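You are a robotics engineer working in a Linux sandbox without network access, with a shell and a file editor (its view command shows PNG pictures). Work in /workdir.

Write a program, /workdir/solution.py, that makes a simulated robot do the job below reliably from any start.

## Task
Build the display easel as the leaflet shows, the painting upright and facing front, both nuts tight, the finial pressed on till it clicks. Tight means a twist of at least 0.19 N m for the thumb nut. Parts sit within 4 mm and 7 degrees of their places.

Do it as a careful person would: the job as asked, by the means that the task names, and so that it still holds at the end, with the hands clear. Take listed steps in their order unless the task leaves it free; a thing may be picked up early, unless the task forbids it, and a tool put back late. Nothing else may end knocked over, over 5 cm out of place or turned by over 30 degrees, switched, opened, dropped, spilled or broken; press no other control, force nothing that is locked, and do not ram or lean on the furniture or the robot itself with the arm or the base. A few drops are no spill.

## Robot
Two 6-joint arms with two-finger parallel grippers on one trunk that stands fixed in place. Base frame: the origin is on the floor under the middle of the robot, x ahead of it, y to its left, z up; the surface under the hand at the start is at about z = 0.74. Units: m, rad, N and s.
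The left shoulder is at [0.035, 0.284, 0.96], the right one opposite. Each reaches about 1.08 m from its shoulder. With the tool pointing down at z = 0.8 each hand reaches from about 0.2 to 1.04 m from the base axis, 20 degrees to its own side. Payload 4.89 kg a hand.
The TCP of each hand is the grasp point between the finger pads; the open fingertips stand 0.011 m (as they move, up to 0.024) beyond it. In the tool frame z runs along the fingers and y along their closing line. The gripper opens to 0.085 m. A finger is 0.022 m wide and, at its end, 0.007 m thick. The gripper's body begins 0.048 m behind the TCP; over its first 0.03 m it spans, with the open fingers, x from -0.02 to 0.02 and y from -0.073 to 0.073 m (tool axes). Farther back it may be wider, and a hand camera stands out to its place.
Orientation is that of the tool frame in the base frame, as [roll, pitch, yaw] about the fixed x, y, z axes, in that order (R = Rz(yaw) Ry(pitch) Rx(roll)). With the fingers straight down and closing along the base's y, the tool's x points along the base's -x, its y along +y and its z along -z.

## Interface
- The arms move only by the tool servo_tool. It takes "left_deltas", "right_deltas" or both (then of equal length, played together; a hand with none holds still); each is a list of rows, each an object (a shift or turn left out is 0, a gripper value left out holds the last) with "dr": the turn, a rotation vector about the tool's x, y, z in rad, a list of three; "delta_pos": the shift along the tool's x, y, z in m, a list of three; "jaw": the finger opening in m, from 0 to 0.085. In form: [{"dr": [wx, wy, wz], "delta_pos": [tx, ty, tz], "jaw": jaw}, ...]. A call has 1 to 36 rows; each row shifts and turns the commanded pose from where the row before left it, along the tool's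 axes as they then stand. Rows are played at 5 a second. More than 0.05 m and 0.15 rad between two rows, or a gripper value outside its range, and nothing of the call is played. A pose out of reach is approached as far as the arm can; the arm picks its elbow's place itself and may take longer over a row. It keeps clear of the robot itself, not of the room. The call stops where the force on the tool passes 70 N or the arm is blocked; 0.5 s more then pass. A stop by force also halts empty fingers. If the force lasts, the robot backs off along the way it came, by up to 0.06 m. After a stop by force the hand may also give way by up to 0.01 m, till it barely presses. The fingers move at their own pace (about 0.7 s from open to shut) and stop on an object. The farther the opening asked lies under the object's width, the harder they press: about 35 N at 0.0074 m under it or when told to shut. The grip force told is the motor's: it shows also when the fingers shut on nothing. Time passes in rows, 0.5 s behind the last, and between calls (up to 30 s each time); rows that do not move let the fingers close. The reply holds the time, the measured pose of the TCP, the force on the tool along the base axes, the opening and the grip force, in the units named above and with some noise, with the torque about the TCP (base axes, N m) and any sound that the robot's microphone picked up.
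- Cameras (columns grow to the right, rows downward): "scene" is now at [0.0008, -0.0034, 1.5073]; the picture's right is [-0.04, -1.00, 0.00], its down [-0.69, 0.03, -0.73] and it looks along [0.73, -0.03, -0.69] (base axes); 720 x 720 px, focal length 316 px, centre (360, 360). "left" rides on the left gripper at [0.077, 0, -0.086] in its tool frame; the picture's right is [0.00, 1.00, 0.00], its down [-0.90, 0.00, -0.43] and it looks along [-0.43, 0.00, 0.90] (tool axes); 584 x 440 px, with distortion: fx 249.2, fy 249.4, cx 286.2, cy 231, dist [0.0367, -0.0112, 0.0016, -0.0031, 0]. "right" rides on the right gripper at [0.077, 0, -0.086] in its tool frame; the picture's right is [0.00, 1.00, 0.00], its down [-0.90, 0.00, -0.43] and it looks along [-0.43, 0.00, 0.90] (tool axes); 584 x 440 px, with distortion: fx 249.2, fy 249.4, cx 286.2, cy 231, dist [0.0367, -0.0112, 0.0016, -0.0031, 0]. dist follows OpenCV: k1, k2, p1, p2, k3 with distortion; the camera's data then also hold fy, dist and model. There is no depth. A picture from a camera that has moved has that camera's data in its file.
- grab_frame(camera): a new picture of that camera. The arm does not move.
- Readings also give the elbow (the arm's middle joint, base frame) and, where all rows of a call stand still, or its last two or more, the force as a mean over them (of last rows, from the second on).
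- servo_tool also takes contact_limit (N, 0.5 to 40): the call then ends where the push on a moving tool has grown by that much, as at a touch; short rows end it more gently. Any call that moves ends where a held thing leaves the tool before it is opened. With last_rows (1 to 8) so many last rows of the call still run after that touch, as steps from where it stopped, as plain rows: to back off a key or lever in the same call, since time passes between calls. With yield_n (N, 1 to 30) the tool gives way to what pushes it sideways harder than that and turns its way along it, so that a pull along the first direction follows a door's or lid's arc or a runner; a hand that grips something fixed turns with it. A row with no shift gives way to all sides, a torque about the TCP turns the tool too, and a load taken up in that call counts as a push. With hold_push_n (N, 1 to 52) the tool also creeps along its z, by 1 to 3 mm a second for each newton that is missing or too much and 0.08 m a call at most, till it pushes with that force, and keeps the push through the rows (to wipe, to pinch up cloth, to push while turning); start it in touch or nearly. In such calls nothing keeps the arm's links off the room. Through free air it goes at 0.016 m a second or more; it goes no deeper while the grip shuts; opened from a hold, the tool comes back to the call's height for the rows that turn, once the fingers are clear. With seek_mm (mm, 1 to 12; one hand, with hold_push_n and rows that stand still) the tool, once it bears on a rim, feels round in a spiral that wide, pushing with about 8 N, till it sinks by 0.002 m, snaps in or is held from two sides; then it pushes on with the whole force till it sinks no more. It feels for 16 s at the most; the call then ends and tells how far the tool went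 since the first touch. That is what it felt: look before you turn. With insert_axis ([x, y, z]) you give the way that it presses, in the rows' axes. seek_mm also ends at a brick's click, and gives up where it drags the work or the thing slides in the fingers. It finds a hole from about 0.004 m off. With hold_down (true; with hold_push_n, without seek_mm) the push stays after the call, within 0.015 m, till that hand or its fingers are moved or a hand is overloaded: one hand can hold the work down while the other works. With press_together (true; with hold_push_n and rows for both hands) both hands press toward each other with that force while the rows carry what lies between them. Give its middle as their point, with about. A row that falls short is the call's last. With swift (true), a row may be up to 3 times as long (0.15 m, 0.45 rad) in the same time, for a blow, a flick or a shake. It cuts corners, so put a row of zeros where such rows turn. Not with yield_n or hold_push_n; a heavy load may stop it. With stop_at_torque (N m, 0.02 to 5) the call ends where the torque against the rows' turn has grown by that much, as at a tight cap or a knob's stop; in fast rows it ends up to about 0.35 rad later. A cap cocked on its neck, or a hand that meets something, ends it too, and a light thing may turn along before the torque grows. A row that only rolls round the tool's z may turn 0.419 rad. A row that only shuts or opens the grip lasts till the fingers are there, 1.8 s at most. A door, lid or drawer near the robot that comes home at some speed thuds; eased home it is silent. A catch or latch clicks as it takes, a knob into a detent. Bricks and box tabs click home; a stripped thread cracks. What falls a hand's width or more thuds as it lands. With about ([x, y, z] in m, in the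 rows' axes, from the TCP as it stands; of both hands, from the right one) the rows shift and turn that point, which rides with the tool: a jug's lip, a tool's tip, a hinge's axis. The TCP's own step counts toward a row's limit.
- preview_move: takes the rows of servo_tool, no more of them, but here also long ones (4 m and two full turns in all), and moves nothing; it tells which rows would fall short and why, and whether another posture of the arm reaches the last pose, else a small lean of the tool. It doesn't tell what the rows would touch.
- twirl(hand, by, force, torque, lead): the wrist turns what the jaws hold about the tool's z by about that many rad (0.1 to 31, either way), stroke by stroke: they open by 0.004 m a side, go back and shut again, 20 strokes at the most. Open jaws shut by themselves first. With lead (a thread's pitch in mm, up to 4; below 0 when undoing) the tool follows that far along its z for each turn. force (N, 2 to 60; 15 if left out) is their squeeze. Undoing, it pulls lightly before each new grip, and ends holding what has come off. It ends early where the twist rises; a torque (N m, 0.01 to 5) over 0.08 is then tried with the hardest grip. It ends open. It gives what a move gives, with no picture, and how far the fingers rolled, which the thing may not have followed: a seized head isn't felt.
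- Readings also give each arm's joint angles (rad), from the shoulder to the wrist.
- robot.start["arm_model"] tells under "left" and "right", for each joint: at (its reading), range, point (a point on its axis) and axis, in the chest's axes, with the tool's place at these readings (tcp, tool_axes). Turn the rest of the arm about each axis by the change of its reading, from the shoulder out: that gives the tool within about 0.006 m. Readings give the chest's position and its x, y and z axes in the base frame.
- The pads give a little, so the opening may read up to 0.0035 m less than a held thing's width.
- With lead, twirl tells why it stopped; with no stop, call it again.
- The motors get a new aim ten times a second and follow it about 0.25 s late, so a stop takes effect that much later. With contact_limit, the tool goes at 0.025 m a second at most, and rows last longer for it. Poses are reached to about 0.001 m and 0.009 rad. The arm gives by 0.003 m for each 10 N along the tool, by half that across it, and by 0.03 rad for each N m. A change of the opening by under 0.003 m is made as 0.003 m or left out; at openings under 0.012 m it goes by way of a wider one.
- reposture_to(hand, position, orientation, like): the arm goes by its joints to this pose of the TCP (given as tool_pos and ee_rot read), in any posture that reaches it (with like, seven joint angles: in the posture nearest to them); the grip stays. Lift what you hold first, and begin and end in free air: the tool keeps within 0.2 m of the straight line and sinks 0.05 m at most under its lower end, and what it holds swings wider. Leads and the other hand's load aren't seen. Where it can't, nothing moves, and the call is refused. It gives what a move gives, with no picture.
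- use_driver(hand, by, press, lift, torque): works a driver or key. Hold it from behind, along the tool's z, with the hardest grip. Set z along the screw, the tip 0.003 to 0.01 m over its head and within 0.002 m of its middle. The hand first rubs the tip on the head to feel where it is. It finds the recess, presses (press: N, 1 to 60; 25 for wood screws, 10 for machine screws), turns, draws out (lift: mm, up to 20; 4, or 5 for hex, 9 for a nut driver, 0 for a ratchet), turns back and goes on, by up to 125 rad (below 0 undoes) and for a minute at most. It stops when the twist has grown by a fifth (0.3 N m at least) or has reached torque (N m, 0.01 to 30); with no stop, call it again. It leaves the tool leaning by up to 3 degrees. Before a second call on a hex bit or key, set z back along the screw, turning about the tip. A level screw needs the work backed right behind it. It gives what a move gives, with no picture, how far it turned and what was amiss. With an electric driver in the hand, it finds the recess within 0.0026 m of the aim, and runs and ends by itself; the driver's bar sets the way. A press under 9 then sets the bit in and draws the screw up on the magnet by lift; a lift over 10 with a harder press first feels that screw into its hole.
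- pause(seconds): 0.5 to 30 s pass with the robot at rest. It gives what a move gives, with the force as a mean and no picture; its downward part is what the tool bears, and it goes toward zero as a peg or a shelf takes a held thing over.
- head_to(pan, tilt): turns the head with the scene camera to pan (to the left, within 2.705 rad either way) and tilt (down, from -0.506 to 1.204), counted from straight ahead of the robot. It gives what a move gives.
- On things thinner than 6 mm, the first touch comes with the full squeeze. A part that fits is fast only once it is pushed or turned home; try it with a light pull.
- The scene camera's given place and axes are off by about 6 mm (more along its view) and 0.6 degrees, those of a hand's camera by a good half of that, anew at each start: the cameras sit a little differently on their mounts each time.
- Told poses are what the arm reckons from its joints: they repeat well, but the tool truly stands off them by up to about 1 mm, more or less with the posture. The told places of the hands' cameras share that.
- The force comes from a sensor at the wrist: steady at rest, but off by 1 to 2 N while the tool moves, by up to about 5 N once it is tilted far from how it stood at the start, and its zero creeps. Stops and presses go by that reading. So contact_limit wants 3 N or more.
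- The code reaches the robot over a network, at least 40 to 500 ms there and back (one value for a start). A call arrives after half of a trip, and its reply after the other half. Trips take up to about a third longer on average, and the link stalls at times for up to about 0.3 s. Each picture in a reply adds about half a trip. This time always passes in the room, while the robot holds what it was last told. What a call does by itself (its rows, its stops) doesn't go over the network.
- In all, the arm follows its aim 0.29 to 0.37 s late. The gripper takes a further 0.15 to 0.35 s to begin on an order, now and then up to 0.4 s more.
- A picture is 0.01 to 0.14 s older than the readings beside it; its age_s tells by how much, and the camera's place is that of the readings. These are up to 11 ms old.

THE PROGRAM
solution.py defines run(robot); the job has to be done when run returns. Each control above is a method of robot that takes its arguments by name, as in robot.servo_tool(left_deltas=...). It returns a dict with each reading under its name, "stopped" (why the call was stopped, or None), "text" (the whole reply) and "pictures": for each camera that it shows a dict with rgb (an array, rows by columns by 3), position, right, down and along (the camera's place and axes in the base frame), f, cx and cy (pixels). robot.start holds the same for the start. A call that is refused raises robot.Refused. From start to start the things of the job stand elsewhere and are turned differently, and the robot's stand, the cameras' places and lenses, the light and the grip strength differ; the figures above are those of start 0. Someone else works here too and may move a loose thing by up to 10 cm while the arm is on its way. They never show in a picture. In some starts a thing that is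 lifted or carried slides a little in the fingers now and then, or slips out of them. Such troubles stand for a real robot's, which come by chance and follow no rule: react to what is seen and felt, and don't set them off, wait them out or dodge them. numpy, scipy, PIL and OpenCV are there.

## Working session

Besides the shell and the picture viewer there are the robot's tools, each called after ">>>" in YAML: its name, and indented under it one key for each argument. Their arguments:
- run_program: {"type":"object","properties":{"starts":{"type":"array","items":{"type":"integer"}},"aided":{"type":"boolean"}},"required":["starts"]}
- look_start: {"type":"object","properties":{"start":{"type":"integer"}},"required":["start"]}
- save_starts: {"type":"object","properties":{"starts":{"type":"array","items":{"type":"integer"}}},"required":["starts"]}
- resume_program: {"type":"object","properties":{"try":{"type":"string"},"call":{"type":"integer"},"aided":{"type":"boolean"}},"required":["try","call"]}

Start 0 reads:
time_s: 0.0
left_tool_pos: [0.5243, 0.1991, 1.0301]
left_ee_rot: [-3.141, 0.0, 3.141]
left_wrist_force: [0.0, 0.0, 0.0]
left_ft_torque: [0.0, 0.0, 0.0]
left_grip_width: 0.0853
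left_grip_force: 0.1
left_joint angles: [0.18, 0.049, 0.0, 1.813, 1.862, 1.571, 0.182]
left_elbow: [0.079, 0.409, 1.384]
right_tool_pos: [0.595, -0.2162, 1.0058]
right_ee_rot: [-3.142, -0.002, 3.142]
right_wrist_force: [0.0, 0.0, 0.0]
right_ft_torque: [0.0, 0.0, 0.0]
right_grip_width: 0.0853
right_grip_force: 0.1
right_joint angles: [0.127, 0.204, 0.0, 1.7, 1.902, 1.571, 0.127]
right_elbow: [0.145, -0.402, 1.3761]
chest position: [-0.0001, 0.0, 0.9602]
chest axes: [[1.0, 0.0, 0.0], [0.0, 1.0, 0.0], [0.0, 0.0, 1.0]]
head pan, tilt: [-0.038, 0.757]
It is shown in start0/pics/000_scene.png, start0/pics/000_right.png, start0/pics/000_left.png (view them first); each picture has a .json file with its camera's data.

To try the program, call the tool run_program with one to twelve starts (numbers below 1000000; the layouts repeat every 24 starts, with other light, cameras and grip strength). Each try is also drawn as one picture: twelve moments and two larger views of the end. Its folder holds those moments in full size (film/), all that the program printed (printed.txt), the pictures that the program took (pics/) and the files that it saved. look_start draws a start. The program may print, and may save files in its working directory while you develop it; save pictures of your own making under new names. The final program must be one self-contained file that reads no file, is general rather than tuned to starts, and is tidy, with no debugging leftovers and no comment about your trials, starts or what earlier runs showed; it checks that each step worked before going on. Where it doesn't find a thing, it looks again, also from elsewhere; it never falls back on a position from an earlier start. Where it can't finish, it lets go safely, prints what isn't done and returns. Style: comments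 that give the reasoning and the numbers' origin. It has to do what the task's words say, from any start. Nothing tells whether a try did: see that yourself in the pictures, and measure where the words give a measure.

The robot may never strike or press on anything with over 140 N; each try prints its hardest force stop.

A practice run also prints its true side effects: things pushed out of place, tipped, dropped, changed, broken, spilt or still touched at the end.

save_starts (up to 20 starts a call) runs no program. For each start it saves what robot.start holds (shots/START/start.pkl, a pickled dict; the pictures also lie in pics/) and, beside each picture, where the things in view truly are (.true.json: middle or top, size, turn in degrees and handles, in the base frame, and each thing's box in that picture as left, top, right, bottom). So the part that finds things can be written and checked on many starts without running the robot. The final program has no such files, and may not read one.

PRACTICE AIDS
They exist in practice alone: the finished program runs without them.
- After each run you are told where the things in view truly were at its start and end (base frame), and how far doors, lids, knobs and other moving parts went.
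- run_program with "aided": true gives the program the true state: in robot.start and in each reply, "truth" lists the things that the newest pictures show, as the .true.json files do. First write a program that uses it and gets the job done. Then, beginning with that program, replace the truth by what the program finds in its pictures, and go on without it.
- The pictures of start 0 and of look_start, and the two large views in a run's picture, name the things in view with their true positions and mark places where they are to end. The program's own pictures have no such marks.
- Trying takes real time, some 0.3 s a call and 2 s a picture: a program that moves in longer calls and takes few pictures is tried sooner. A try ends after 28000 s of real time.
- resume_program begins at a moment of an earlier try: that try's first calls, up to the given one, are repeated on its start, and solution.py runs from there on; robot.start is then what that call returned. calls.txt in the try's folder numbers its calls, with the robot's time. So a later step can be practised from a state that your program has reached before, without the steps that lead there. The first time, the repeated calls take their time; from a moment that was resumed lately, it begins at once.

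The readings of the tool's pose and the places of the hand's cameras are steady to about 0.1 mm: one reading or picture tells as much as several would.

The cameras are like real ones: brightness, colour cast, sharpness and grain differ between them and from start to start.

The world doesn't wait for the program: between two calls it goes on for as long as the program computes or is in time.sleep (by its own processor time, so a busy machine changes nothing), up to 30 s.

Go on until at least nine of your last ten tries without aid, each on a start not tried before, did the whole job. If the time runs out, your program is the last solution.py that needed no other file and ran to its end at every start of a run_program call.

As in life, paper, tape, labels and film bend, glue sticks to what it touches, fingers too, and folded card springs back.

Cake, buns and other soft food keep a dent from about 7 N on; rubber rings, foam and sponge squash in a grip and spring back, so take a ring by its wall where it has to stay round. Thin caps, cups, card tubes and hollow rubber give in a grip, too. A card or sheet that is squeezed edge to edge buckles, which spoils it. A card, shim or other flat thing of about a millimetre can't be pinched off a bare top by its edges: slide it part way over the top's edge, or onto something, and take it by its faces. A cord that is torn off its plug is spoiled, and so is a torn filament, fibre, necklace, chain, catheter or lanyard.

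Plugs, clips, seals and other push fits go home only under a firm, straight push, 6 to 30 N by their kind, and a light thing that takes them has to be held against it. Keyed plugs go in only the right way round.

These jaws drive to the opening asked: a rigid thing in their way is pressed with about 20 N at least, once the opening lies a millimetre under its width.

```bash
cd /workdir; ls -laR . | head -50; cat start0/pics/*.json | head -200; nproc; free -g
```

```text
.:
total 16
drwxr-xr-x  4 agent agent 4096 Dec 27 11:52 .
drwxr-xr-x 22 root  root  4096 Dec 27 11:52 ..
drwxr-xr-x  2 agent agent 4096 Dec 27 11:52 pics
drwxr-xr-x  3 agent agent 4096 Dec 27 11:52 start0

./pics:
total 8
drwxr-xr-x 2 agent agent 4096 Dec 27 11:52 .
drwxr-xr-x 4 agent agent 4096 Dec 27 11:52 ..

./start0:
total 12
drwxr-xr-x 3 agent agent 4096 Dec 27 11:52 .
drwxr-xr-x 4 agent agent 4096 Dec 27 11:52 ..
drwxr-xr-x 2 agent agent 4096 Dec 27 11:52 pics

./start0/pics:
total 1200
drwxr-xr-x 2 agent agent   4096 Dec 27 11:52 .
drwxr-xr-x 3 agent agent   4096 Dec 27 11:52 ..
-rw-r--r-- 1 agent agent    273 Jan  1  1970 000_left.json
-rw-r--r-- 1 agent agent 309275 Jan  1  1970 000_left.png
-rw-r--r-- 1 agent agent    275 Jan  1  1970 000_right.json
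-rw-r--r-- 1 agent agent 286312 Jan  1  1970 000_right.png
-rw-r--r-- 1 agent agent    199 Jan  1  1970 000_scene.json
-rw-r--r-- 1 agent agent 608676 Jan  1  1970 000_scene.png
{"position": [0.4477, 0.1987, 1.1165], "right": [0.0002, 1.0, 0.001], "down": [0.9023, -0.0006, 0.4312], "along": [0.4312, 0.0008, -0.9023], "f": 249.2, "cx": 286.2, "cy": 231.0, "fy": 249.4, "dist": [0.0367, -0.0112, 0.0016, -0.0031, 0], "model": "radial", "age_s": 0.034}{"position": [0.5178, -0.2162, 1.0926], "right": [0.0011, 1.0, 0.0014], "down": [0.9031, -0.0015, 0.4295], "along": [0.4295, 0.0008, -0.9031], "f": 249.2, "cx": 286.2, "cy": 231.0, "fy": 249.4, "dist": [0.0367, -0.0112, 0.0016, -0.0031, 0], "model": "radial", "age_s": 0.023}{"position": [0.0008, -0.0034, 1.5073], "right": [-0.0391, -0.9992, 0.0], "down": [-0.6864, 0.0268, -0.7267], "along": [0.7261, -0.0284, -0.687], "f": 316.0, "cx": 360.0, "cy": 360.0, "age_s": 0.027}2
               total        used        free      shared  buff/cache   available
Mem:               3           0           3           0           0           3
Swap:              0           0           0
```

View /workdir/start0/pics/000_scene.png

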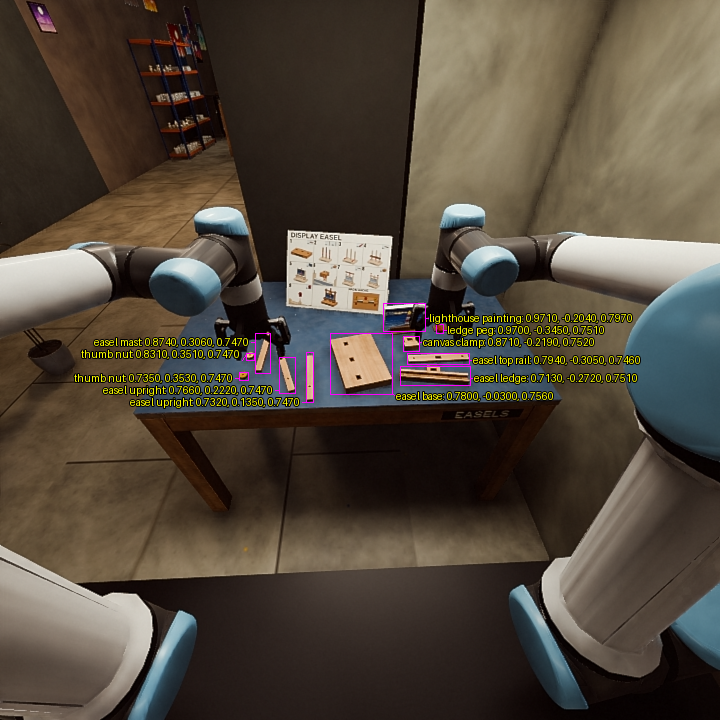

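View /workdir/start0/pics/000_right.png

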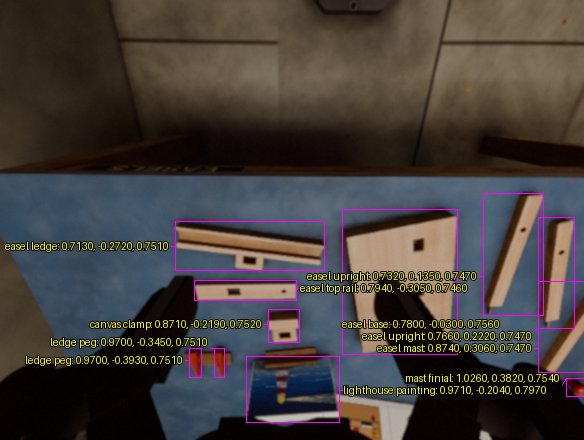

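View /workdir/start0/pics/000_left.png

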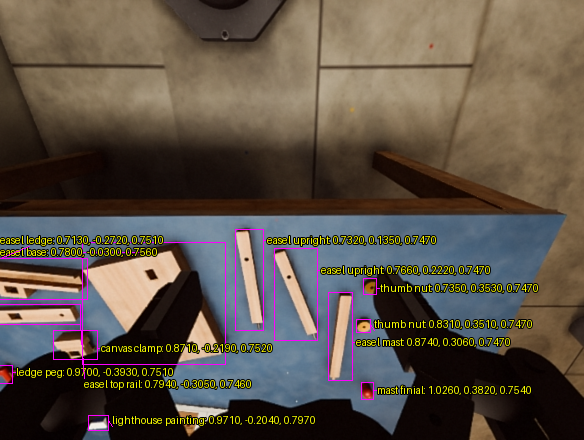

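>>> save_starts:
  starts: [0,1,2,3,4,5,6,7,8,9,10,11]

```text
shots/0: start.pkl, pics/000_scene.true.json, pics/000_right.true.json, pics/000_left.true.json
shots/1: start.pkl, pics/000_scene.true.json, pics/000_right.true.json, pics/000_left.true.json
shots/2: start.pkl, pics/000_scene.true.json, pics/000_right.true.json, pics/000_left.true.json
shots/3: start.pkl, pics/000_scene.true.json, pics/000_right.true.json, pics/000_left.true.json
shots/4: start.pkl, pics/000_scene.true.json, pics/000_right.true.json, pics/000_left.true.json
shots/5: start.pkl, pics/000_scene.true.json, pics/000_right.true.json, pics/000_left.true.json
shots/6: start.pkl, pics/000_scene.true.json, pics/000_right.true.json, pics/000_left.true.json
shots/7: start.pkl, pics/000_scene.true.json, pics/000_right.true.json, pics/000_left.true.json
shots/8: start.pkl, pics/000_scene.true.json, pics/000_right.true.json, pics/000_left.true.json
shots/9: start.pkl, pics/000_scene.true.json, pics/000_right.true.json, pics/000_left.true.json
shots/10: start.pkl, pics/000_scene.true.json, pics/000_right.true.json, pics/000_left.true.json
shots/11: start.pkl, pics/000_scene.true.json, pics/000_right.true.json, pics/000_left.true.json
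```

>>> look_start:
  start: 1

```text
time_s: 0.0
left_tool_pos: [0.6013, 0.2803, 1.0209]
left_ee_rot: [-3.141, 0.002, -3.14]
left_wrist_force: [0.0, 0.0, 0.0]
left_ft_torque: [0.0, 0.0, 0.0]
left_grip_width: 0.0852
left_grip_force: 0.0
left_joint angles: [0.01, 0.162, 0.0, 1.71, 1.874, 1.571, 0.012]
left_elbow: [0.1279, 0.4121, 1.3789]
right_tool_pos: [0.5776, -0.1543, 0.9974]
right_ee_rot: [3.141, 0.0, -3.141]
right_wrist_force: [0.0, 0.0, 0.0]
right_ft_torque: [0.0, 0.0, 0.0]
right_grip_width: 0.0852
right_grip_force: 0.0
right_joint angles: [0.241, 0.232, 0.0, 1.688, 1.92, 1.571, 0.241]
right_elbow: [0.1531, -0.3903, 1.374]
chest position: [0.0002, -0.0, 0.9599]
chest axes: [[1.0, 0.0004, 0.0], [-0.0004, 1.0, 0.0], [0.0, 0.0, 1.0]]
head pan, tilt: [0.059, 0.686]
pictures: runs/002_start1/pics/000_scene.png, runs/002_start1/pics/000_right.png, runs/002_start1/pics/000_left.png
```

```bash
cd /workdir; cat shots/0/pics/000_scene.true.json; echo; python3 -c "
import pickle
d=pickle.load(open('shots/0/start.pkl','rb'))
for k,v in d.items():
    if k=='pictures':
        for c,p in v.items(): print(c,{a:(b.shape if hasattr(b,'shape') and a=='rgb' else b) for a,b in p.items()})
    else: print(k,repr(v))
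"; python3 --version; pip list 2>/dev/null
```

```text
{"time_s": 0.0, "things": [{"name": "easel base", "centre": [0.78, -0.03, 0.756], "size": [0.24, 0.15, 0.032], "yaw": 13.0, "tilt": 0, "foot_top_z": [0.74, 0.772], "box": [330, 333, 392, 394]}, {"name": "easel upright", "centre": [0.732, 0.135, 0.747], "size": [0.02, 0.014, 0.22], "yaw": -86.0, "tilt": 90, "foot_top_z": [0.74, 0.754], "box": [306, 352, 313, 402]}, {"name": "easel upright", "centre": [0.766, 0.222, 0.747], "size": [0.02, 0.014, 0.22], "yaw": -71.0, "tilt": 90, "foot_top_z": [0.74, 0.754], "box": [279, 357, 295, 393]}, {"name": "easel mast", "centre": [0.874, 0.306, 0.747], "size": [0.02, 0.014, 0.238], "yaw": -91.0, "tilt": 90, "foot_top_z": [0.74, 0.754], "box": [255, 333, 270, 373]}, {"name": "ledge peg", "centre": [0.97, -0.345, 0.751], "size": [0.016, 0.016, 0.071], "yaw": -90.0, "tilt": 90, "foot_top_z": [0.742, 0.761], "box": [436, 324, 443, 333]}, {"name": "ledge peg", "centre": [0.97, -0.393, 0.751], "size": [0.016, 0.016, 0.071], "yaw": -90.0, "tilt": 90, "foot_top_z": [0.742, 0.761]}, {"name": "easel ledge", "centre": [0.713, -0.272, 0.751], "size": [0.22, 0.059, 0.022], "yaw": -98.0, "tilt": 0, "foot_top_z": [0.74, 0.762], "box": [400, 366, 470, 385]}, {"name": "lighthouse painting", "centre": [0.971, -0.204, 0.797], "size": [0.152, 0.102, 0.017], "yaw": -83.0, "tilt": 90, "foot_top_z": [0.746, 0.848], "box": [383, 303, 425, 331]}, {"name": "canvas clamp", "centre": [0.871, -0.219, 0.752], "size": [0.052, 0.052, 0.024], "yaw": -85.0, "tilt": 0, "foot_top_z": [0.74, 0.764], "box": [403, 336, 419, 351]}, {"name": "easel top rail", "centre": [0.794, -0.305, 0.746], "size": [0.21, 0.03, 0.012], "yaw": -89.0, "tilt": 0, "foot_top_z": [0.74, 0.752], "box": [407, 353, 469, 364]}, {"name": "thumb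 nut", "centre": [0.735, 0.353, 0.747], "size": [0.026, 0.026, 0.014], "yaw": -45.0, "tilt": 0, "foot_top_z": [0.74, 0.754], "box": [239, 372, 248, 380]}, {"name": "thumb nut", "centre": [0.831, 0.351, 0.747], "size": [0.026, 0.026, 0.014], "yaw": -79.0, "tilt": 0, "foot_top_z": [0.74, 0.754], "box": [246, 353, 254, 360]}, {"name": "mast finial", "centre": [1.026, 0.382, 0.754], "size": [0.025, 0.025, 0.028], "yaw": -127.0, "tilt": 0, "foot_top_z": [0.74, 0.768]}]}
stopped None
text 'time_s: 0.0\nleft_tool_pos: [0.5243, 0.1991, 1.0301]\nleft_ee_rot: [-3.141, 0.0, 3.141]\nleft_wrist_force: [0.0, 0.0, 0.0]\nleft_ft_torque: [0.0, 0.0, 0.0]\nleft_grip_width: 0.0853\nleft_grip_force: 0.1\nleft_joint angles: [0.18, 0.049, 0.0, 1.813, 1.862, 1.571, 0.182]\nleft_elbow: [0.079, 0.409, 1.384]\nright_tool_pos: [0.595, -0.2162, 1.0058]\nright_ee_rot: [-3.142, -0.002, 3.142]\nright_wrist_force: [0.0, 0.0, 0.0]\nright_ft_torque: [0.0, 0.0, 0.0]\nright_grip_width: 0.0853\nright_grip_force: 0.1\nright_joint angles: [0.127, 0.204, 0.0, 1.7, 1.902, 1.571, 0.127]\nright_elbow: [0.145, -0.402, 1.3761]\nchest position: [-0.0001, 0.0, 0.9602]\nchest axes: [[1.0, 0.0, 0.0], [0.0, 1.0, 0.0], [0.0, 0.0, 1.0]]\nhead pan, tilt: [-0.038, 0.757]'
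time_s 0.0
left_tool_pos [0.5243, 0.1991, 1.0301]
left_ee_rot [-3.141, 0.0, 3.141]
left_wrist_force [0.0, 0.0, 0.0]
left_ft_torque [0.0, 0.0, 0.0]
left_grip_width 0.0853
left_grip_force 0.1
left_joint angles [0.18, 0.049, 0.0, 1.813, 1.862, 1.571, 0.182]
left_elbow [0.079, 0.409, 1.384]
right_tool_pos [0.595, -0.2162, 1.0058]
right_ee_rot [-3.142, -0.002, 3.142]
right_wrist_force [0.0, 0.0, 0.0]
right_ft_torque [0.0, 0.0, 0.0]
right_grip_width 0.0853
right_grip_force 0.1
right_joint angles [0.127, 0.204, 0.0, 1.7, 1.902, 1.571, 0.127]
right_elbow [0.145, -0.402, 1.3761]
chest position [-0.0001, 0.0, 0.9602]
chest axes [[1.0, 0.0, 0.0], [0.0, 1.0, 0.0], [0.0, 0.0, 1.0]]
head pan, tilt [-0.038, 0.757]
scene {'position': array([ 8.0000e-04, -3.4000e-03,  1.5073e+00]), 'right': array([-0.0391, -0.9992,  0.    ]), 'down': array([-0.6864,  0.0268, -0.7267]), 'along': array([ 0.7261, -0.0284, -0.687 ]), 'f': 316.0, 'cx': 360.0, 'cy': 360.0, 'age_s': 0.027, 'rgb': (720, 720, 3)}
right {'position': array([ 0.5178, -0.2162,  1.0926]), 'right': array([0.0011, 1.    , 0.0014]), 'down': array([ 0.9031, -0.0015,  0.4295]), 'along': array([ 4.295e-01,  8.000e-04, -9.031e-01]), 'f': 249.2, 'cx': 286.2, 'cy': 231.0, 'fy': 249.4, 'dist': array([ 0.0367, -0.0112,  0.0016, -0.0031,  0.    ]), 'model': 'radial', 'age_s': 0.023, 'rgb': (440, 584, 3)}
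left {'position': array([0.4477, 0.1987, 1.1165]), 'right': array([2.e-04, 1.e+00, 1.e-03]), 'down': array([ 9.023e-01, -6.000e-04,  4.312e-01]), 'along': array([ 4.312e-01,  8.000e-04, -9.023e-01]), 'f': 249.2, 'cx': 286.2, 'cy': 231.0, 'fy': 249.4, 'dist': array([ 0.0367, -0.0112,  0.0016, -0.0031,  0.    ]), 'model': 'radial', 'age_s': 0.034, 'rgb': (440, 584, 3)}
arm_model {'left': {'at': [0.18064, 0.04887, 0.0, 1.81322, 1.86279, 1.57097, 0.18064], 'range': [[-2.96706, 2.96706], [-1.65806, 1.95477], [0.0, 0.0], [0.03491, 2.86234], [-1.15192, 4.76475], [-2.96706, 2.96706], [-3.05433, 3.05433]], 'point': [[0.06, 0.42, 0.0], [0.0352, 0.2842, 0.0], [0.0352, 0.2842, 0.0], [0.0791, 0.4094, 0.4245], [0.4485, 0.342, 0.3119], [0.4257, 0.217, 0.3119], [0.5242, 0.1991, 0.212]], 'axis': [[0.0, 0.0, -1.0], [0.1796, 0.9837, 0.0], [0.0, 0.0, 0.0], [0.1796, 0.9837, 0.0], [-0.1796, -0.9837, 0.0], [0.9837, -0.1796, 0.0007], [-0.0007, -0.0001, 1.0]], 'slides': [False, False, False, False, False, False, False], 'tcp': [0.5243, 0.1991, 0.07], 'tool_axes': [[-1.0, -0.0001, -0.0007], [-0.0001, 1.0, 0.0001], [0.0007, 0.0001, -1.0]]}, 'right': {'at': [0.12723, 0.20438, 0.0, 1.69925, 1.90241, 1.57027, 0.12776], 'range': [[-2.96706, 2.96706], [-1.65806, 1.95477], [0.0, 0.0], [0.03491, 2.86234], [-1.15192, 4.76475], [-2.96706, 2.96706], [-3.05433, 3.05433]], 'point': [[0.06, -0.42, 0.0], [0.0425, -0.2831, 0.0], [0.0425, -0.2831, 0.0], [0.1447, -0.4021, 0.4161], [0.5122, -0.3551, 0.2881], [0.4961, -0.2291, 0.2881], [0.5951, -0.2164, 0.188]], 'axis': [[0.0, 0.0, 1.0], [-0.127, 0.9919, 0.0], [0.0, 0.0, 0.0], [-0.127, 0.9919, 0.0], [0.127, -0.9919, 0.0], [-0.9919, -0.127, 0.0011], [-0.0012, 0.0004, -1.0]], 'slides': [False, False, False, False, False, False, False], 'tcp': [0.595, -0.2163, 0.0459],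 'tool_axes': [[-1.0, 0.0005, 0.0012], [0.0005, 1.0, 0.0004], [-0.0012, 0.0004, -1.0]]}}
Python 3.13.15
```

View /workdir/runs/002_start1/pics/000_scene.png

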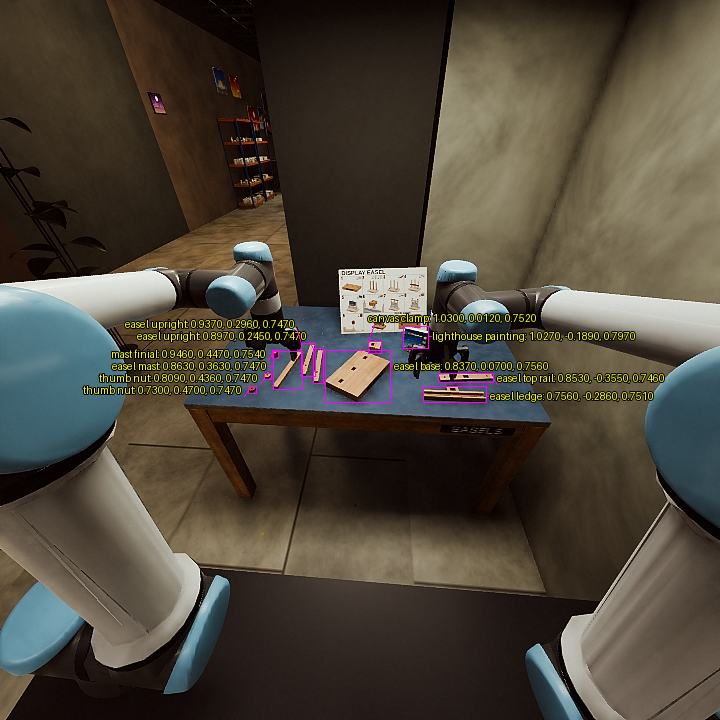

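>>> save_starts:
  starts: [12,13,14,15,16,17,18,19,20,21,22,23]

```text
shots/12: start.pkl, pics/000_scene.true.json, pics/000_right.true.json, pics/000_left.true.json
shots/13: start.pkl, pics/000_scene.true.json, pics/000_right.true.json, pics/000_left.true.json
shots/14: start.pkl, pics/000_scene.true.json, pics/000_right.true.json, pics/000_left.true.json
shots/15: start.pkl, pics/000_scene.true.json, pics/000_right.true.json, pics/000_left.true.json
shots/16: start.pkl, pics/000_scene.true.json, pics/000_right.true.json, pics/000_left.true.json
shots/17: start.pkl, pics/000_scene.true.json, pics/000_right.true.json, pics/000_left.true.json
shots/18: start.pkl, pics/000_scene.true.json, pics/000_right.true.json, pics/000_left.true.json
shots/19: start.pkl, pics/000_scene.true.json, pics/000_right.true.json, pics/000_left.true.json
shots/20: start.pkl, pics/000_scene.true.json, pics/000_right.true.json, pics/000_left.true.json
shots/21: start.pkl, pics/000_scene.true.json, pics/000_right.true.json, pics/000_left.true.json
shots/22: start.pkl, pics/000_scene.true.json, pics/000_right.true.json, pics/000_left.true.json
shots/23: start.pkl, pics/000_scene.true.json, pics/000_right.true.json, pics/000_left.true.json
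```

```bash
cd /workdir; python3 -c "
import json,glob
for s in range(24):
    th={}
    for c in ['scene','left','right']:
        try: d=json.load(open(f'shots/{s}/pics/000_{c}.true.json'))
        except Exception as e: continue
        for t in d['things']:
            th[(t['name'],tuple(t['centre']))]=t
    print('---',s)
    for k,t in sorted(th.items()):
        print('  %-20s'%t['name'],t['centre'],t['size'],t['yaw'],t['tilt'],t['foot_top_z'],{a:b for a,b in t.items() if a not in('name','centre','size','yaw','tilt','foot_top_z','box')} or '')
" | head -120; python3 -c "
import numpy, scipy, cv2, PIL; print(numpy.__version__, scipy.__version__, cv2.__version__, PIL.__version__)
import matplotlib"; which gcc g++ cc
```

```text
--- 0
  canvas clamp         [0.871, -0.219, 0.752] [0.052, 0.052, 0.024] -85.0 0 [0.74, 0.764] 
  easel base           [0.78, -0.03, 0.756] [0.24, 0.15, 0.032] 13.0 0 [0.74, 0.772] 
  easel ledge          [0.713, -0.272, 0.751] [0.22, 0.059, 0.022] -98.0 0 [0.74, 0.762] 
  easel mast           [0.874, 0.306, 0.747] [0.02, 0.014, 0.238] -91.0 90 [0.74, 0.754] 
  easel top rail       [0.794, -0.305, 0.746] [0.21, 0.03, 0.012] -89.0 0 [0.74, 0.752] 
  easel upright        [0.732, 0.135, 0.747] [0.02, 0.014, 0.22] -86.0 90 [0.74, 0.754] 
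  easel upright        [0.766, 0.222, 0.747] [0.02, 0.014, 0.22] -71.0 90 [0.74, 0.754] 
  ledge peg            [0.97, -0.393, 0.751] [0.016, 0.016, 0.071] -90.0 90 [0.742, 0.761] 
  ledge peg            [0.97, -0.345, 0.751] [0.016, 0.016, 0.071] -90.0 90 [0.742, 0.761] 
  lighthouse painting  [0.971, -0.204, 0.797] [0.152, 0.102, 0.017] -83.0 90 [0.746, 0.848] 
  mast finial          [1.026, 0.382, 0.754] [0.025, 0.025, 0.028] -127.0 0 [0.74, 0.768] 
  thumb nut            [0.735, 0.353, 0.747] [0.026, 0.026, 0.014] -45.0 0 [0.74, 0.754] 
  thumb nut            [0.831, 0.351, 0.747] [0.026, 0.026, 0.014] -79.0 0 [0.74, 0.754] 
--- 1
  canvas clamp         [1.03, 0.012, 0.752] [0.052, 0.052, 0.024] -9.0 0 [0.74, 0.764] 
  easel base           [0.837, 0.07, 0.756] [0.24, 0.15, 0.032] -30.0 0 [0.74, 0.772] 
  easel ledge          [0.756, -0.286, 0.751] [0.22, 0.059, 0.022] -89.0 0 [0.74, 0.762] 
  easel mast           [0.863, 0.363, 0.747] [0.02, 0.014, 0.238] -101.0 90 [0.74, 0.754] 
  easel top rail       [0.853, -0.355, 0.746] [0.21, 0.03, 0.012] -84.0 0 [0.74, 0.752] 
  easel upright        [0.897, 0.245, 0.747] [0.02, 0.014, 0.22] -85.0 90 [0.74, 0.754] 
  easel upright        [0.937, 0.296, 0.747] [0.02, 0.014, 0.22] -89.0 90 [0.74, 0.754] 
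  ledge peg            [0.936, -0.347, 0.751] [0.016, 0.016, 0.071] -122.0 90 [0.742, 0.761] 
  ledge peg            [0.961, -0.307, 0.751] [0.016, 0.016, 0.071] -122.0 90 [0.742, 0.761] 
  lighthouse painting  [1.027, -0.189, 0.797] [0.152, 0.102, 0.017] -111.0 90 [0.746, 0.848] 
  mast finial          [0.946, 0.447, 0.754] [0.025, 0.025, 0.028] -55.0 0 [0.74, 0.768] 
  thumb nut            [0.73, 0.47, 0.747] [0.026, 0.026, 0.014] 148.0 0 [0.74, 0.754] 
  thumb nut            [0.809, 0.436, 0.747] [0.026, 0.026, 0.014] -60.0 0 [0.74, 0.754] 
--- 2
  canvas clamp         [0.8, -0.3, 0.752] [0.052, 0.052, 0.024] -59.0 0 [0.74, 0.764] 
  canvas holder        [0.974, -0.331, 0.752] [0.1, 0.06, 0.024] -64.0 0 [0.74, 0.764] 
  easel base           [0.907, -0.096, 0.756] [0.24, 0.15, 0.032] -25.0 0 [0.74, 0.772] 
  easel ledge          [0.732, -0.558, 0.751] [0.22, 0.059, 0.022] 59.0 0 [0.74, 0.762] 
  easel mast           [0.78, 0.206, 0.747] [0.02, 0.014, 0.238] -91.0 90 [0.74, 0.754] 
  easel top rail       [0.718, -0.141, 0.746] [0.21, 0.03, 0.012] 88.0 0 [0.74, 0.752] 
  easel upright        [0.855, 0.149, 0.747] [0.02, 0.014, 0.22] -89.0 90 [0.74, 0.754] 
  easel upright        [0.911, 0.086, 0.747] [0.02, 0.014, 0.22] -79.0 90 [0.74, 0.754] 
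  ledge peg            [0.953, -0.492, 0.751] [0.016, 0.016, 0.071] -109.0 90 [0.742, 0.761] 
  ledge peg            [0.969, -0.446, 0.751] [0.016, 0.016, 0.071] -109.0 90 [0.742, 0.761] 
  lighthouse painting  [0.974, -0.331, 0.797] [0.152, 0.102, 0.017] -64.0 90 [0.746, 0.848] 
  mast finial          [0.897, 0.316, 0.754] [0.025, 0.025, 0.028] 163.0 0 [0.74, 0.768] 
  peg rest             [0.956, -0.468, 0.745] [0.09, 0.032, 0.011] -109.0 0 [0.74, 0.751] 
  thumb nut            [0.8, 0.258, 0.747] [0.026, 0.026, 0.014] -85.0 0 [0.74, 0.754] 
  thumb nut            [0.807, 0.324, 0.747] [0.026, 0.026, 0.014] -99.0 0 [0.74, 0.754] 
--- 3
  canvas clamp         [0.881, -0.505, 0.752] [0.052, 0.052, 0.024] 60.0 0 [0.74, 0.764] 
  easel base           [0.888, -0.032, 0.756] [0.24, 0.15, 0.032] -120.0 0 [0.74, 0.772] 
  easel ledge          [0.711, -0.317, 0.751] [0.22, 0.059, 0.022] -86.0 0 [0.74, 0.762] 
  easel mast           [0.919, 0.268, 0.747] [0.02, 0.014, 0.238] -85.0 90 [0.74, 0.754] 
  easel top rail       [0.816, -0.302, 0.746] [0.21, 0.03, 0.012] -81.0 0 [0.74, 0.752] 
  easel upright        [0.886, 0.146, 0.747] [0.02, 0.014, 0.22] -93.0 90 [0.74, 0.754] 
  easel upright        [0.913, 0.204, 0.747] [0.02, 0.014, 0.22] -97.0 90 [0.74, 0.754] 
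  ledge peg            [0.901, -0.306, 0.751] [0.016, 0.016, 0.071] -80.0 90 [0.742, 0.761] 
  ledge peg            [0.91, -0.353, 0.751] [0.016, 0.016, 0.071] -80.0 90 [0.742, 0.761] 
  lighthouse painting  [1.003, -0.29, 0.797] [0.152, 0.102, 0.017] -83.0 90 [0.746, 0.848] 
  mast finial          [0.971, 0.395, 0.754] [0.025, 0.025, 0.028] 70.0 0 [0.74, 0.768] 
  thumb nut            [0.8, 0.322, 0.747] [0.026, 0.026, 0.014] 3.0 0 [0.74, 0.754] 
  thumb nut            [0.835, 0.369, 0.747] [0.026, 0.026, 0.014] 122.0 0 [0.74, 0.754] 
--- 4
  canvas clamp         [0.703, -0.28, 0.752] [0.052, 0.052, 0.024] -111.0 0 [0.74, 0.764] 
  canvas holder        [0.968, -0.265, 0.752] [0.1, 0.06, 0.024] -80.0 0 [0.74, 0.764] 
  easel base           [0.808, -0.054, 0.756] [0.24, 0.15, 0.032] 20.0 0 [0.74, 0.772] 
  easel ledge          [0.706, -0.463, 0.751] [0.22, 0.059, 0.022] 89.0 0 [0.74, 0.762] 
  easel mast           [0.835, 0.265, 0.747] [0.02, 0.014, 0.238] -88.0 90 [0.74, 0.754] 
  easel top rail       [0.775, -0.334, 0.746] [0.21, 0.03, 0.012] -91.0 0 [0.74, 0.752] 
  easel upright        [0.777, 0.099, 0.747] [0.02, 0.014, 0.22] -98.0 90 [0.74, 0.754] 
  easel upright        [0.862, 0.209, 0.747] [0.02, 0.014, 0.22] -88.0 90 [0.74, 0.754] 
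  ledge peg            [0.864, -0.401, 0.751] [0.016, 0.016, 0.071] -128.0 90 [0.742, 0.761] 
  ledge peg            [0.893, -0.363, 0.751] [0.016, 0.016, 0.071] -128.0 90 [0.742, 0.761] 
  lighthouse painting  [0.968, -0.265, 0.797] [0.152, 0.102, 0.017] -80.0 90 [0.746, 0.848] 
  mast finial          [0.973, 0.345, 0.754] [0.025, 0.025, 0.028] -124.0 0 [0.74, 0.768] 
  peg rest             [0.875, -0.38, 0.745] [0.09, 0.032, 0.011] -128.0 0 [0.74, 0.751] 
  thumb nut            [0.789, 0.356, 0.747] [0.026, 0.026, 0.014] -141.0 0 [0.74, 0.754] 
  thumb nut            [0.855, 0.309, 0.747] [0.026, 0.026, 0.014] -96.0 0 [0.74, 0.754] 
--- 5
  canvas clamp         [0.677, -0.097, 0.752] [0.052, 0.052, 0.024] 78.0 0 [0.74, 0.764] 
  easel base           [0.872, -0.085, 0.756] [0.24, 0.15, 0.032] 132.0 0 [0.74, 0.772] 
  easel ledge          [0.654, -0.312, 0.751] [0.22, 0.059, 0.022] 87.0 0 [0.74, 0.762] 
  easel mast           [0.905, 0.235, 0.747] [0.02, 0.014, 0.238] -89.0 90 [0.74, 0.754] 
  easel top rail       [0.784, -0.428, 0.746] [0.21, 0.03, 0.012] 79.0 0 [0.74, 0.752] 
  easel upright        [0.769, 0.094, 0.747] [0.02, 0.014, 0.22] -87.0 90 [0.74, 0.754] 
  easel upright        [0.854, 0.146, 0.747] [0.02, 0.014, 0.22] -88.0 90 [0.74, 0.754] 
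  ledge peg            [0.885, -0.431, 0.751] [0.016, 0.016, 0.071] -90.0 90 [0.742, 0.761] 
  ledge peg            [0.886, -0.479, 0.751] [0.016, 0.016, 0.071] -90.0 90 [0.742, 0.761] 
  lighthouse painting  [1.031, -0.341, 0.797] [0.152, 0.102, 0.017] -117.0 90 [0.746, 0.848] 
  mast finial          [0.882, 0.319, 0.754] [0.025, 0.025, 0.028] -79.0 0 [0.74, 0.768] 
  peg rest             [0.881, -0.456, 0.745] [0.09, 0.032, 0.011] -90.0 0 [0.74, 0.751] 
  thumb nut            [0.738, 0.304, 0.747] [0.026, 0.026, 0.014] 99.0 0 [0.74, 0.754] 
  thumb nut            [0.806, 0.282, 0.747] [0.026, 0.026, 0.014] -85.0 0 [0.74, 0.754] 
--- 6
  canvas clamp         [0.874, -0.244, 0.752] [0.052, 0.052, 0.024] -4.0 0 [0.74, 0.764] 
  canvas holder        [0.965, -0.238, 0.752] [0.1, 0.06, 0.024] -77.0 0 [0.74, 0.764] 
  easel base           [0.81, -0.02, 0.756] [0.24, 0.15, 0.032] 159.0 0 [0.74, 0.772] 
  easel ledge          [0.694, -0.301, 0.751] [0.22, 0.059, 0.022] 80.0 0 [0.74, 0.762] 
  easel mast           [0.762, 0.254, 0.747] [0.02, 0.014, 0.238] -86.0 90 [0.74, 0.754] 
  easel top rail       [0.803, -0.29, 0.746] [0.21, 0.03, 0.012] -89.0 0 [0.74, 0.752] 
  easel upright        [0.846, 0.201, 0.747] [0.02, 0.014, 0.22] -88.0 90 [0.74, 0.754] 
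  easel upright        [0.848, 0.15, 0.747] [0.02, 0.014, 0.22] -87.0 90 [0.74, 0.754] 
  ledge peg            [0.894, -0.416, 0.751] [0.016, 0.016, 0.071] -126.0 90 [0.742, 0.761] 
  ledge peg            [0.922, -0.377, 0.751] [0.016, 0.016, 0.071] -126.0 90 [0.742, 0.761] 
  lighthouse painting  [0.965, -0.238, 0.797] [0.152, 0.102, 0.017] -77.0 90 [0.746, 0.848] 
  mast finial          [0.99, 0.355, 0.754] [0.025, 0.025, 0.028] 20.0 0 [0.74, 0.768] 
  peg rest             [0.904, -0.394, 0.745] [0.09, 0.032, 0.011] -126.0 0 [0.74, 0.751] 
  thumb nut            [0.667, 0.347, 0.747] [0.026, 0.026, 0.014] -158.0 0 [0.74, 0.754] 
  thumb nut            [0.866, 0.348, 0.747] [0.026, 0.026, 0.014] -98.0 0 [0.74, 0.754] 
--- 7
  canvas clamp         [0.812, -0.162, 0.752] [0.052, 0.052, 0.024] -12.0 0 [0.74, 0.764] 
  easel base           [0.845, 0.078, 0.756] [0.24, 0.15, 0.032] -3.0 0 [0.74, 0.772] 
  easel ledge          [0.746, -0.381, 0.751] [0.22, 0.059, 0.022] 95.0 0 [0.74, 0.762] 
  easel mast           [0.846, 0.359, 0.747] [0.02, 0.014, 0.238] -83.0 90 [0.74, 0.754] 
  easel top rail       [0.839, -0.354, 0.746] [0.21, 0.03, 0.012] 102.0 0 [0.74, 0.752] 
  easel upright        [0.858, 0.299, 0.747] [0.02, 0.014, 0.22] -94.0 90 [0.74, 0.754] 
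  easel upright        [0.913, 0.237, 0.747] [0.02, 0.014, 0.22] -99.0 90 [0.74, 0.754] 
  ledge peg            [0.916, -0.221, 0.751] [0.016, 0.016, 0.071] -90.0 90 [0.742, 0.761] 
  ledge peg            [0.916, -0.173, 0.751] [0.016, 0.016, 0.071] -90.0 90 [0.742, 0.761] 
  lighthouse painting  [1.023, -0.122, 0.797] [0.152, 0.102, 0.017] -83.0 90 [0.746, 0.848] 
  mast finial          [1.033, 0.388, 0.754] [0.025, 0.025, 0.028] -112.0 0 [0.74, 0.768] 
  thumb nut            [0.818, 0.417, 0.747] [0.026, 0.026, 0.014] 57.0 0 [0.74, 0.754] 
  thumb nut            [0.869, 0.473, 0.747] [0.026, 0.026, 0.014] -145.0 0 [0.74, 0.754] 
--- 8
2.3.5 1.16.1 4.12.0 12.3.0Traceback (most recent call last):
  File "<string>", line 12, in <module>
    print('  %-20s'%t['name'],t['centre'],t['size'],t['yaw'],t['tilt'],t['foot_top_z'],{a:b for a,b in t.items() if a not in('name','centre','size','yaw','tilt','foot_top_z','box')} or '')
    ~~~~~^^^^^^^^^^^^^^^^^^^^^^^^^^^^^^^^^^^^^^^^^^^^^^^^^^^^^^^^^^^^^^^^^^^^^^^^^^^^^^^^^^^^^^^^^^^^^^^^^^^^^^^^^^^^^^^^^^^^^^^^^^^^^^^^^^^^^^^^^^^^^^^^^^^^^^^^^^^^^^^^^^^^^^^^^^^^^^^^^^^
BrokenPipeError: [Errno 32] Broken pipe
Traceback (most recent call last):
  File "<string>", line 3, in <module>
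    import matplotlib
ModuleNotFoundError: No module named 'matplotlib'
which: no gcc in (/usr/local/sbin:/usr/local/bin:/usr/sbin:/usr/bin:/sbin:/bin)
which: no g++ in (/usr/local/sbin:/usr/local/bin:/usr/sbin:/usr/bin:/sbin:/bin)
which: no cc in (/usr/local/sbin:/usr/local/bin:/usr/sbin:/usr/bin:/sbin:/bin)
```

```bash
cd /workdir; mkdir -p dev; cat > dev/layouts.py <<'E'
import json,glob,numpy as np,cv2
def things(s):
    th={}
    for c in ['scene','left','right']:
        try: d=json.load(open(f'/workdir/shots/{s}/pics/000_{c}.true.json'))
        except Exception as e: continue
        for t in d['things']:
            th[(t['name'],tuple(t['centre']))]=t
    return list(th.values())
if __name__=='__main__':
    ims=[]
    for s in range(24):
        im=np.full((260,480,3),255,np.uint8)
        P=lambda x,y:(int((0.6-y)*400-20),int((1.2-x)*400))
        for t in things(s):
            a=np.radians(t['yaw']); u=np.array([np.cos(a),np.sin(a)]); v=np.array([-u[1],u[0]])
            sz=t['size']; 
            L,W=(sz[0],sz[2]) if t['tilt']==90 else sz[:2]
            c=np.array(t['centre'][:2])
            pts=np.array([P(*(c+i*L/2*u+j*W/2*v)) for i,j in[(1,1),(1,-1),(-1,-1),(-1,1)]])
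            cv2.polylines(im,[pts],True,(0,0,0),1,cv2.LINE_AA)
            cv2.line(im,P(*c),P(*(c+v*0.04)),(0,0,255),1)
        cv2.putText(im,str(s),(5,20),0,0.7,(255,0,0),2)
        cv2.rectangle(im,(0,0),(479,259),(128,128,128))
        ims.append(im)
    cv2.imwrite('/workdir/dev/layouts.png',np.vstack([np.hstack(ims[i*4:i*4+4]) for i in range(6)]))
    import collections
    R=collections.defaultdict(list)
    for s in range(24):
        for t in things(s): R[t['name']].append(t['centre']+[t['yaw']]+t['size']+[t['tilt']])
    np.set_printoptions(suppress=True,linewidth=200)
    for k,v in R.items():
        v=np.array(v); print(k,len(v),v.min(0),v.max(0)); print('   ',sorted(v[:,3].astype(int).tolist()))
E
python3 dev/layouts.py
```

```text
easel base 24 [   0.778   -0.097    0.756 -180.       0.24     0.15     0.032    0.   ] [  0.918   0.078   0.756 180.      0.24    0.15    0.032   0.   ]
    [-180, -173, -120, -88, -83, -78, -30, -25, -6, -3, -3, -3, -2, -1, 13, 20, 78, 86, 92, 94, 132, 159, 175, 180]
easel upright 48 [   0.732    0.046    0.747 -121.       0.02     0.014    0.22    90.   ] [  0.937   0.354   0.747 -67.      0.02    0.014   0.22   90.   ]
    [-121, -102, -101, -100, -99, -98, -97, -96, -96, -94, -94, -94, -94, -94, -93, -93, -93, -92, -91, -91, -91, -90, -90, -90, -90, -90, -89, -89, -89, -88, -88, -88, -88, -88, -88, -87, -87, -87, -87, -86, -85, -82, -79, -79, -77, -75, -71, -67]
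easel mast 24 [   0.741    0.189    0.747 -101.       0.02     0.014    0.238   90.   ] [  0.95    0.403   0.747 -78.      0.02    0.014   0.238  90.   ]
    [-101, -99, -98, -94, -93, -93, -92, -91, -91, -91, -90, -90, -89, -88, -88, -87, -87, -86, -85, -84, -83, -83, -79, -78]
ledge peg 48 [   0.766   -0.493    0.751 -128.       0.016    0.016    0.071   90.   ] [  0.987  -0.173   0.751 -55.      0.016   0.016   0.071  90.   ]
    [-128, -128, -126, -126, -122, -122, -111, -111, -109, -109, -99, -99, -97, -97, -97, -97, -96, -96, -94, -94, -93, -93, -93, -93, -90, -90, -90, -90, -90, -90, -90, -90, -88, -87, -82, -82, -80, -80, -68, -68, -65, -65, -62, -62, -60, -60, -55, -55]
easel ledge 24 [   0.654   -0.558    0.751 -113.       0.22     0.059    0.022    0.   ] [  1.014  -0.061   0.751 173.      0.22    0.059   0.022   0.   ]
    [-113, -98, -98, -98, -94, -93, -89, -89, -86, -76, 0, 6, 41, 59, 80, 87, 89, 94, 95, 101, 101, 109, 170, 173]
lighthouse painting 24 [   0.942   -0.403    0.797 -120.       0.152    0.102    0.017   90.   ] [  1.092  -0.122   0.797 -62.      0.152   0.102   0.017  90.   ]
    [-120, -117, -111, -96, -92, -92, -92, -91, -84, -83, -83, -83, -83, -80, -79, -77, -75, -74, -73, -70, -70, -65, -64, -62]
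canvas clamp 24 [   0.644   -0.505    0.752 -166.       0.052    0.052    0.024    0.   ] [  1.03    0.135   0.752 133.      0.052   0.052   0.024   0.   ]
    [-166, -155, -111, -110, -107, -85, -72, -71, -63, -59, -52, -12, -9, -5, -4, -3, 30, 38, 60, 76, 78, 87, 129, 133]
easel top rail 24 [   0.677   -0.428    0.746 -129.       0.21     0.03     0.012    0.   ] [  0.94   -0.031   0.746 124.      0.21    0.03    0.012   0.   ]
    [-129, -122, -95, -94, -91, -90, -89, -89, -89, -89, -88, -88, -85, -84, -81, -66, 3, 16, 79, 87, 87, 88, 102, 124]
thumb nut 48 [   0.636    0.244    0.747 -158.       0.026    0.026    0.014    0.   ] [  1.049   0.515   0.747 176.      0.026   0.026   0.014   0.   ]
    [-158, -145, -143, -141, -132, -121, -121, -118, -117, -114, -112, -110, -107, -104, -99, -98, -98, -96, -96, -94, -92, -88, -88, -87, -85, -85, -79, -76, -67, -60, -45, -23, -13, -6, 3, 53, 56, 57, 75, 99, 101, 122, 148, 161, 164, 165, 172, 176]
mast finial 24 [   0.844    0.241    0.754 -127.       0.025    0.025    0.028    0.   ] [  1.053   0.447   0.754 163.      0.025   0.025   0.028   0.   ]
    [-127, -124, -123, -119, -117, -115, -112, -108, -95, -83, -79, -75, -74, -67, -59, -55, -40, -15, 18, 20, 64, 70, 102, 163]
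peg rest 14 [   0.765   -0.468    0.745 -128.       0.09     0.032    0.011    0.   ] [  0.958  -0.245   0.745 -60.      0.09    0.032   0.011   0.   ]
    [-128, -126, -111, -109, -99, -97, -97, -93, -90, -90, -82, -68, -65, -60]
canvas holder 9 [  0.942  -0.331   0.752 -92.      0.1     0.06    0.024   0.   ] [  1.011  -0.207   0.752 -64.      0.1     0.06    0.024   0.   ]
    [-92, -91, -83, -80, -79, -77, -74, -73, -64]
```

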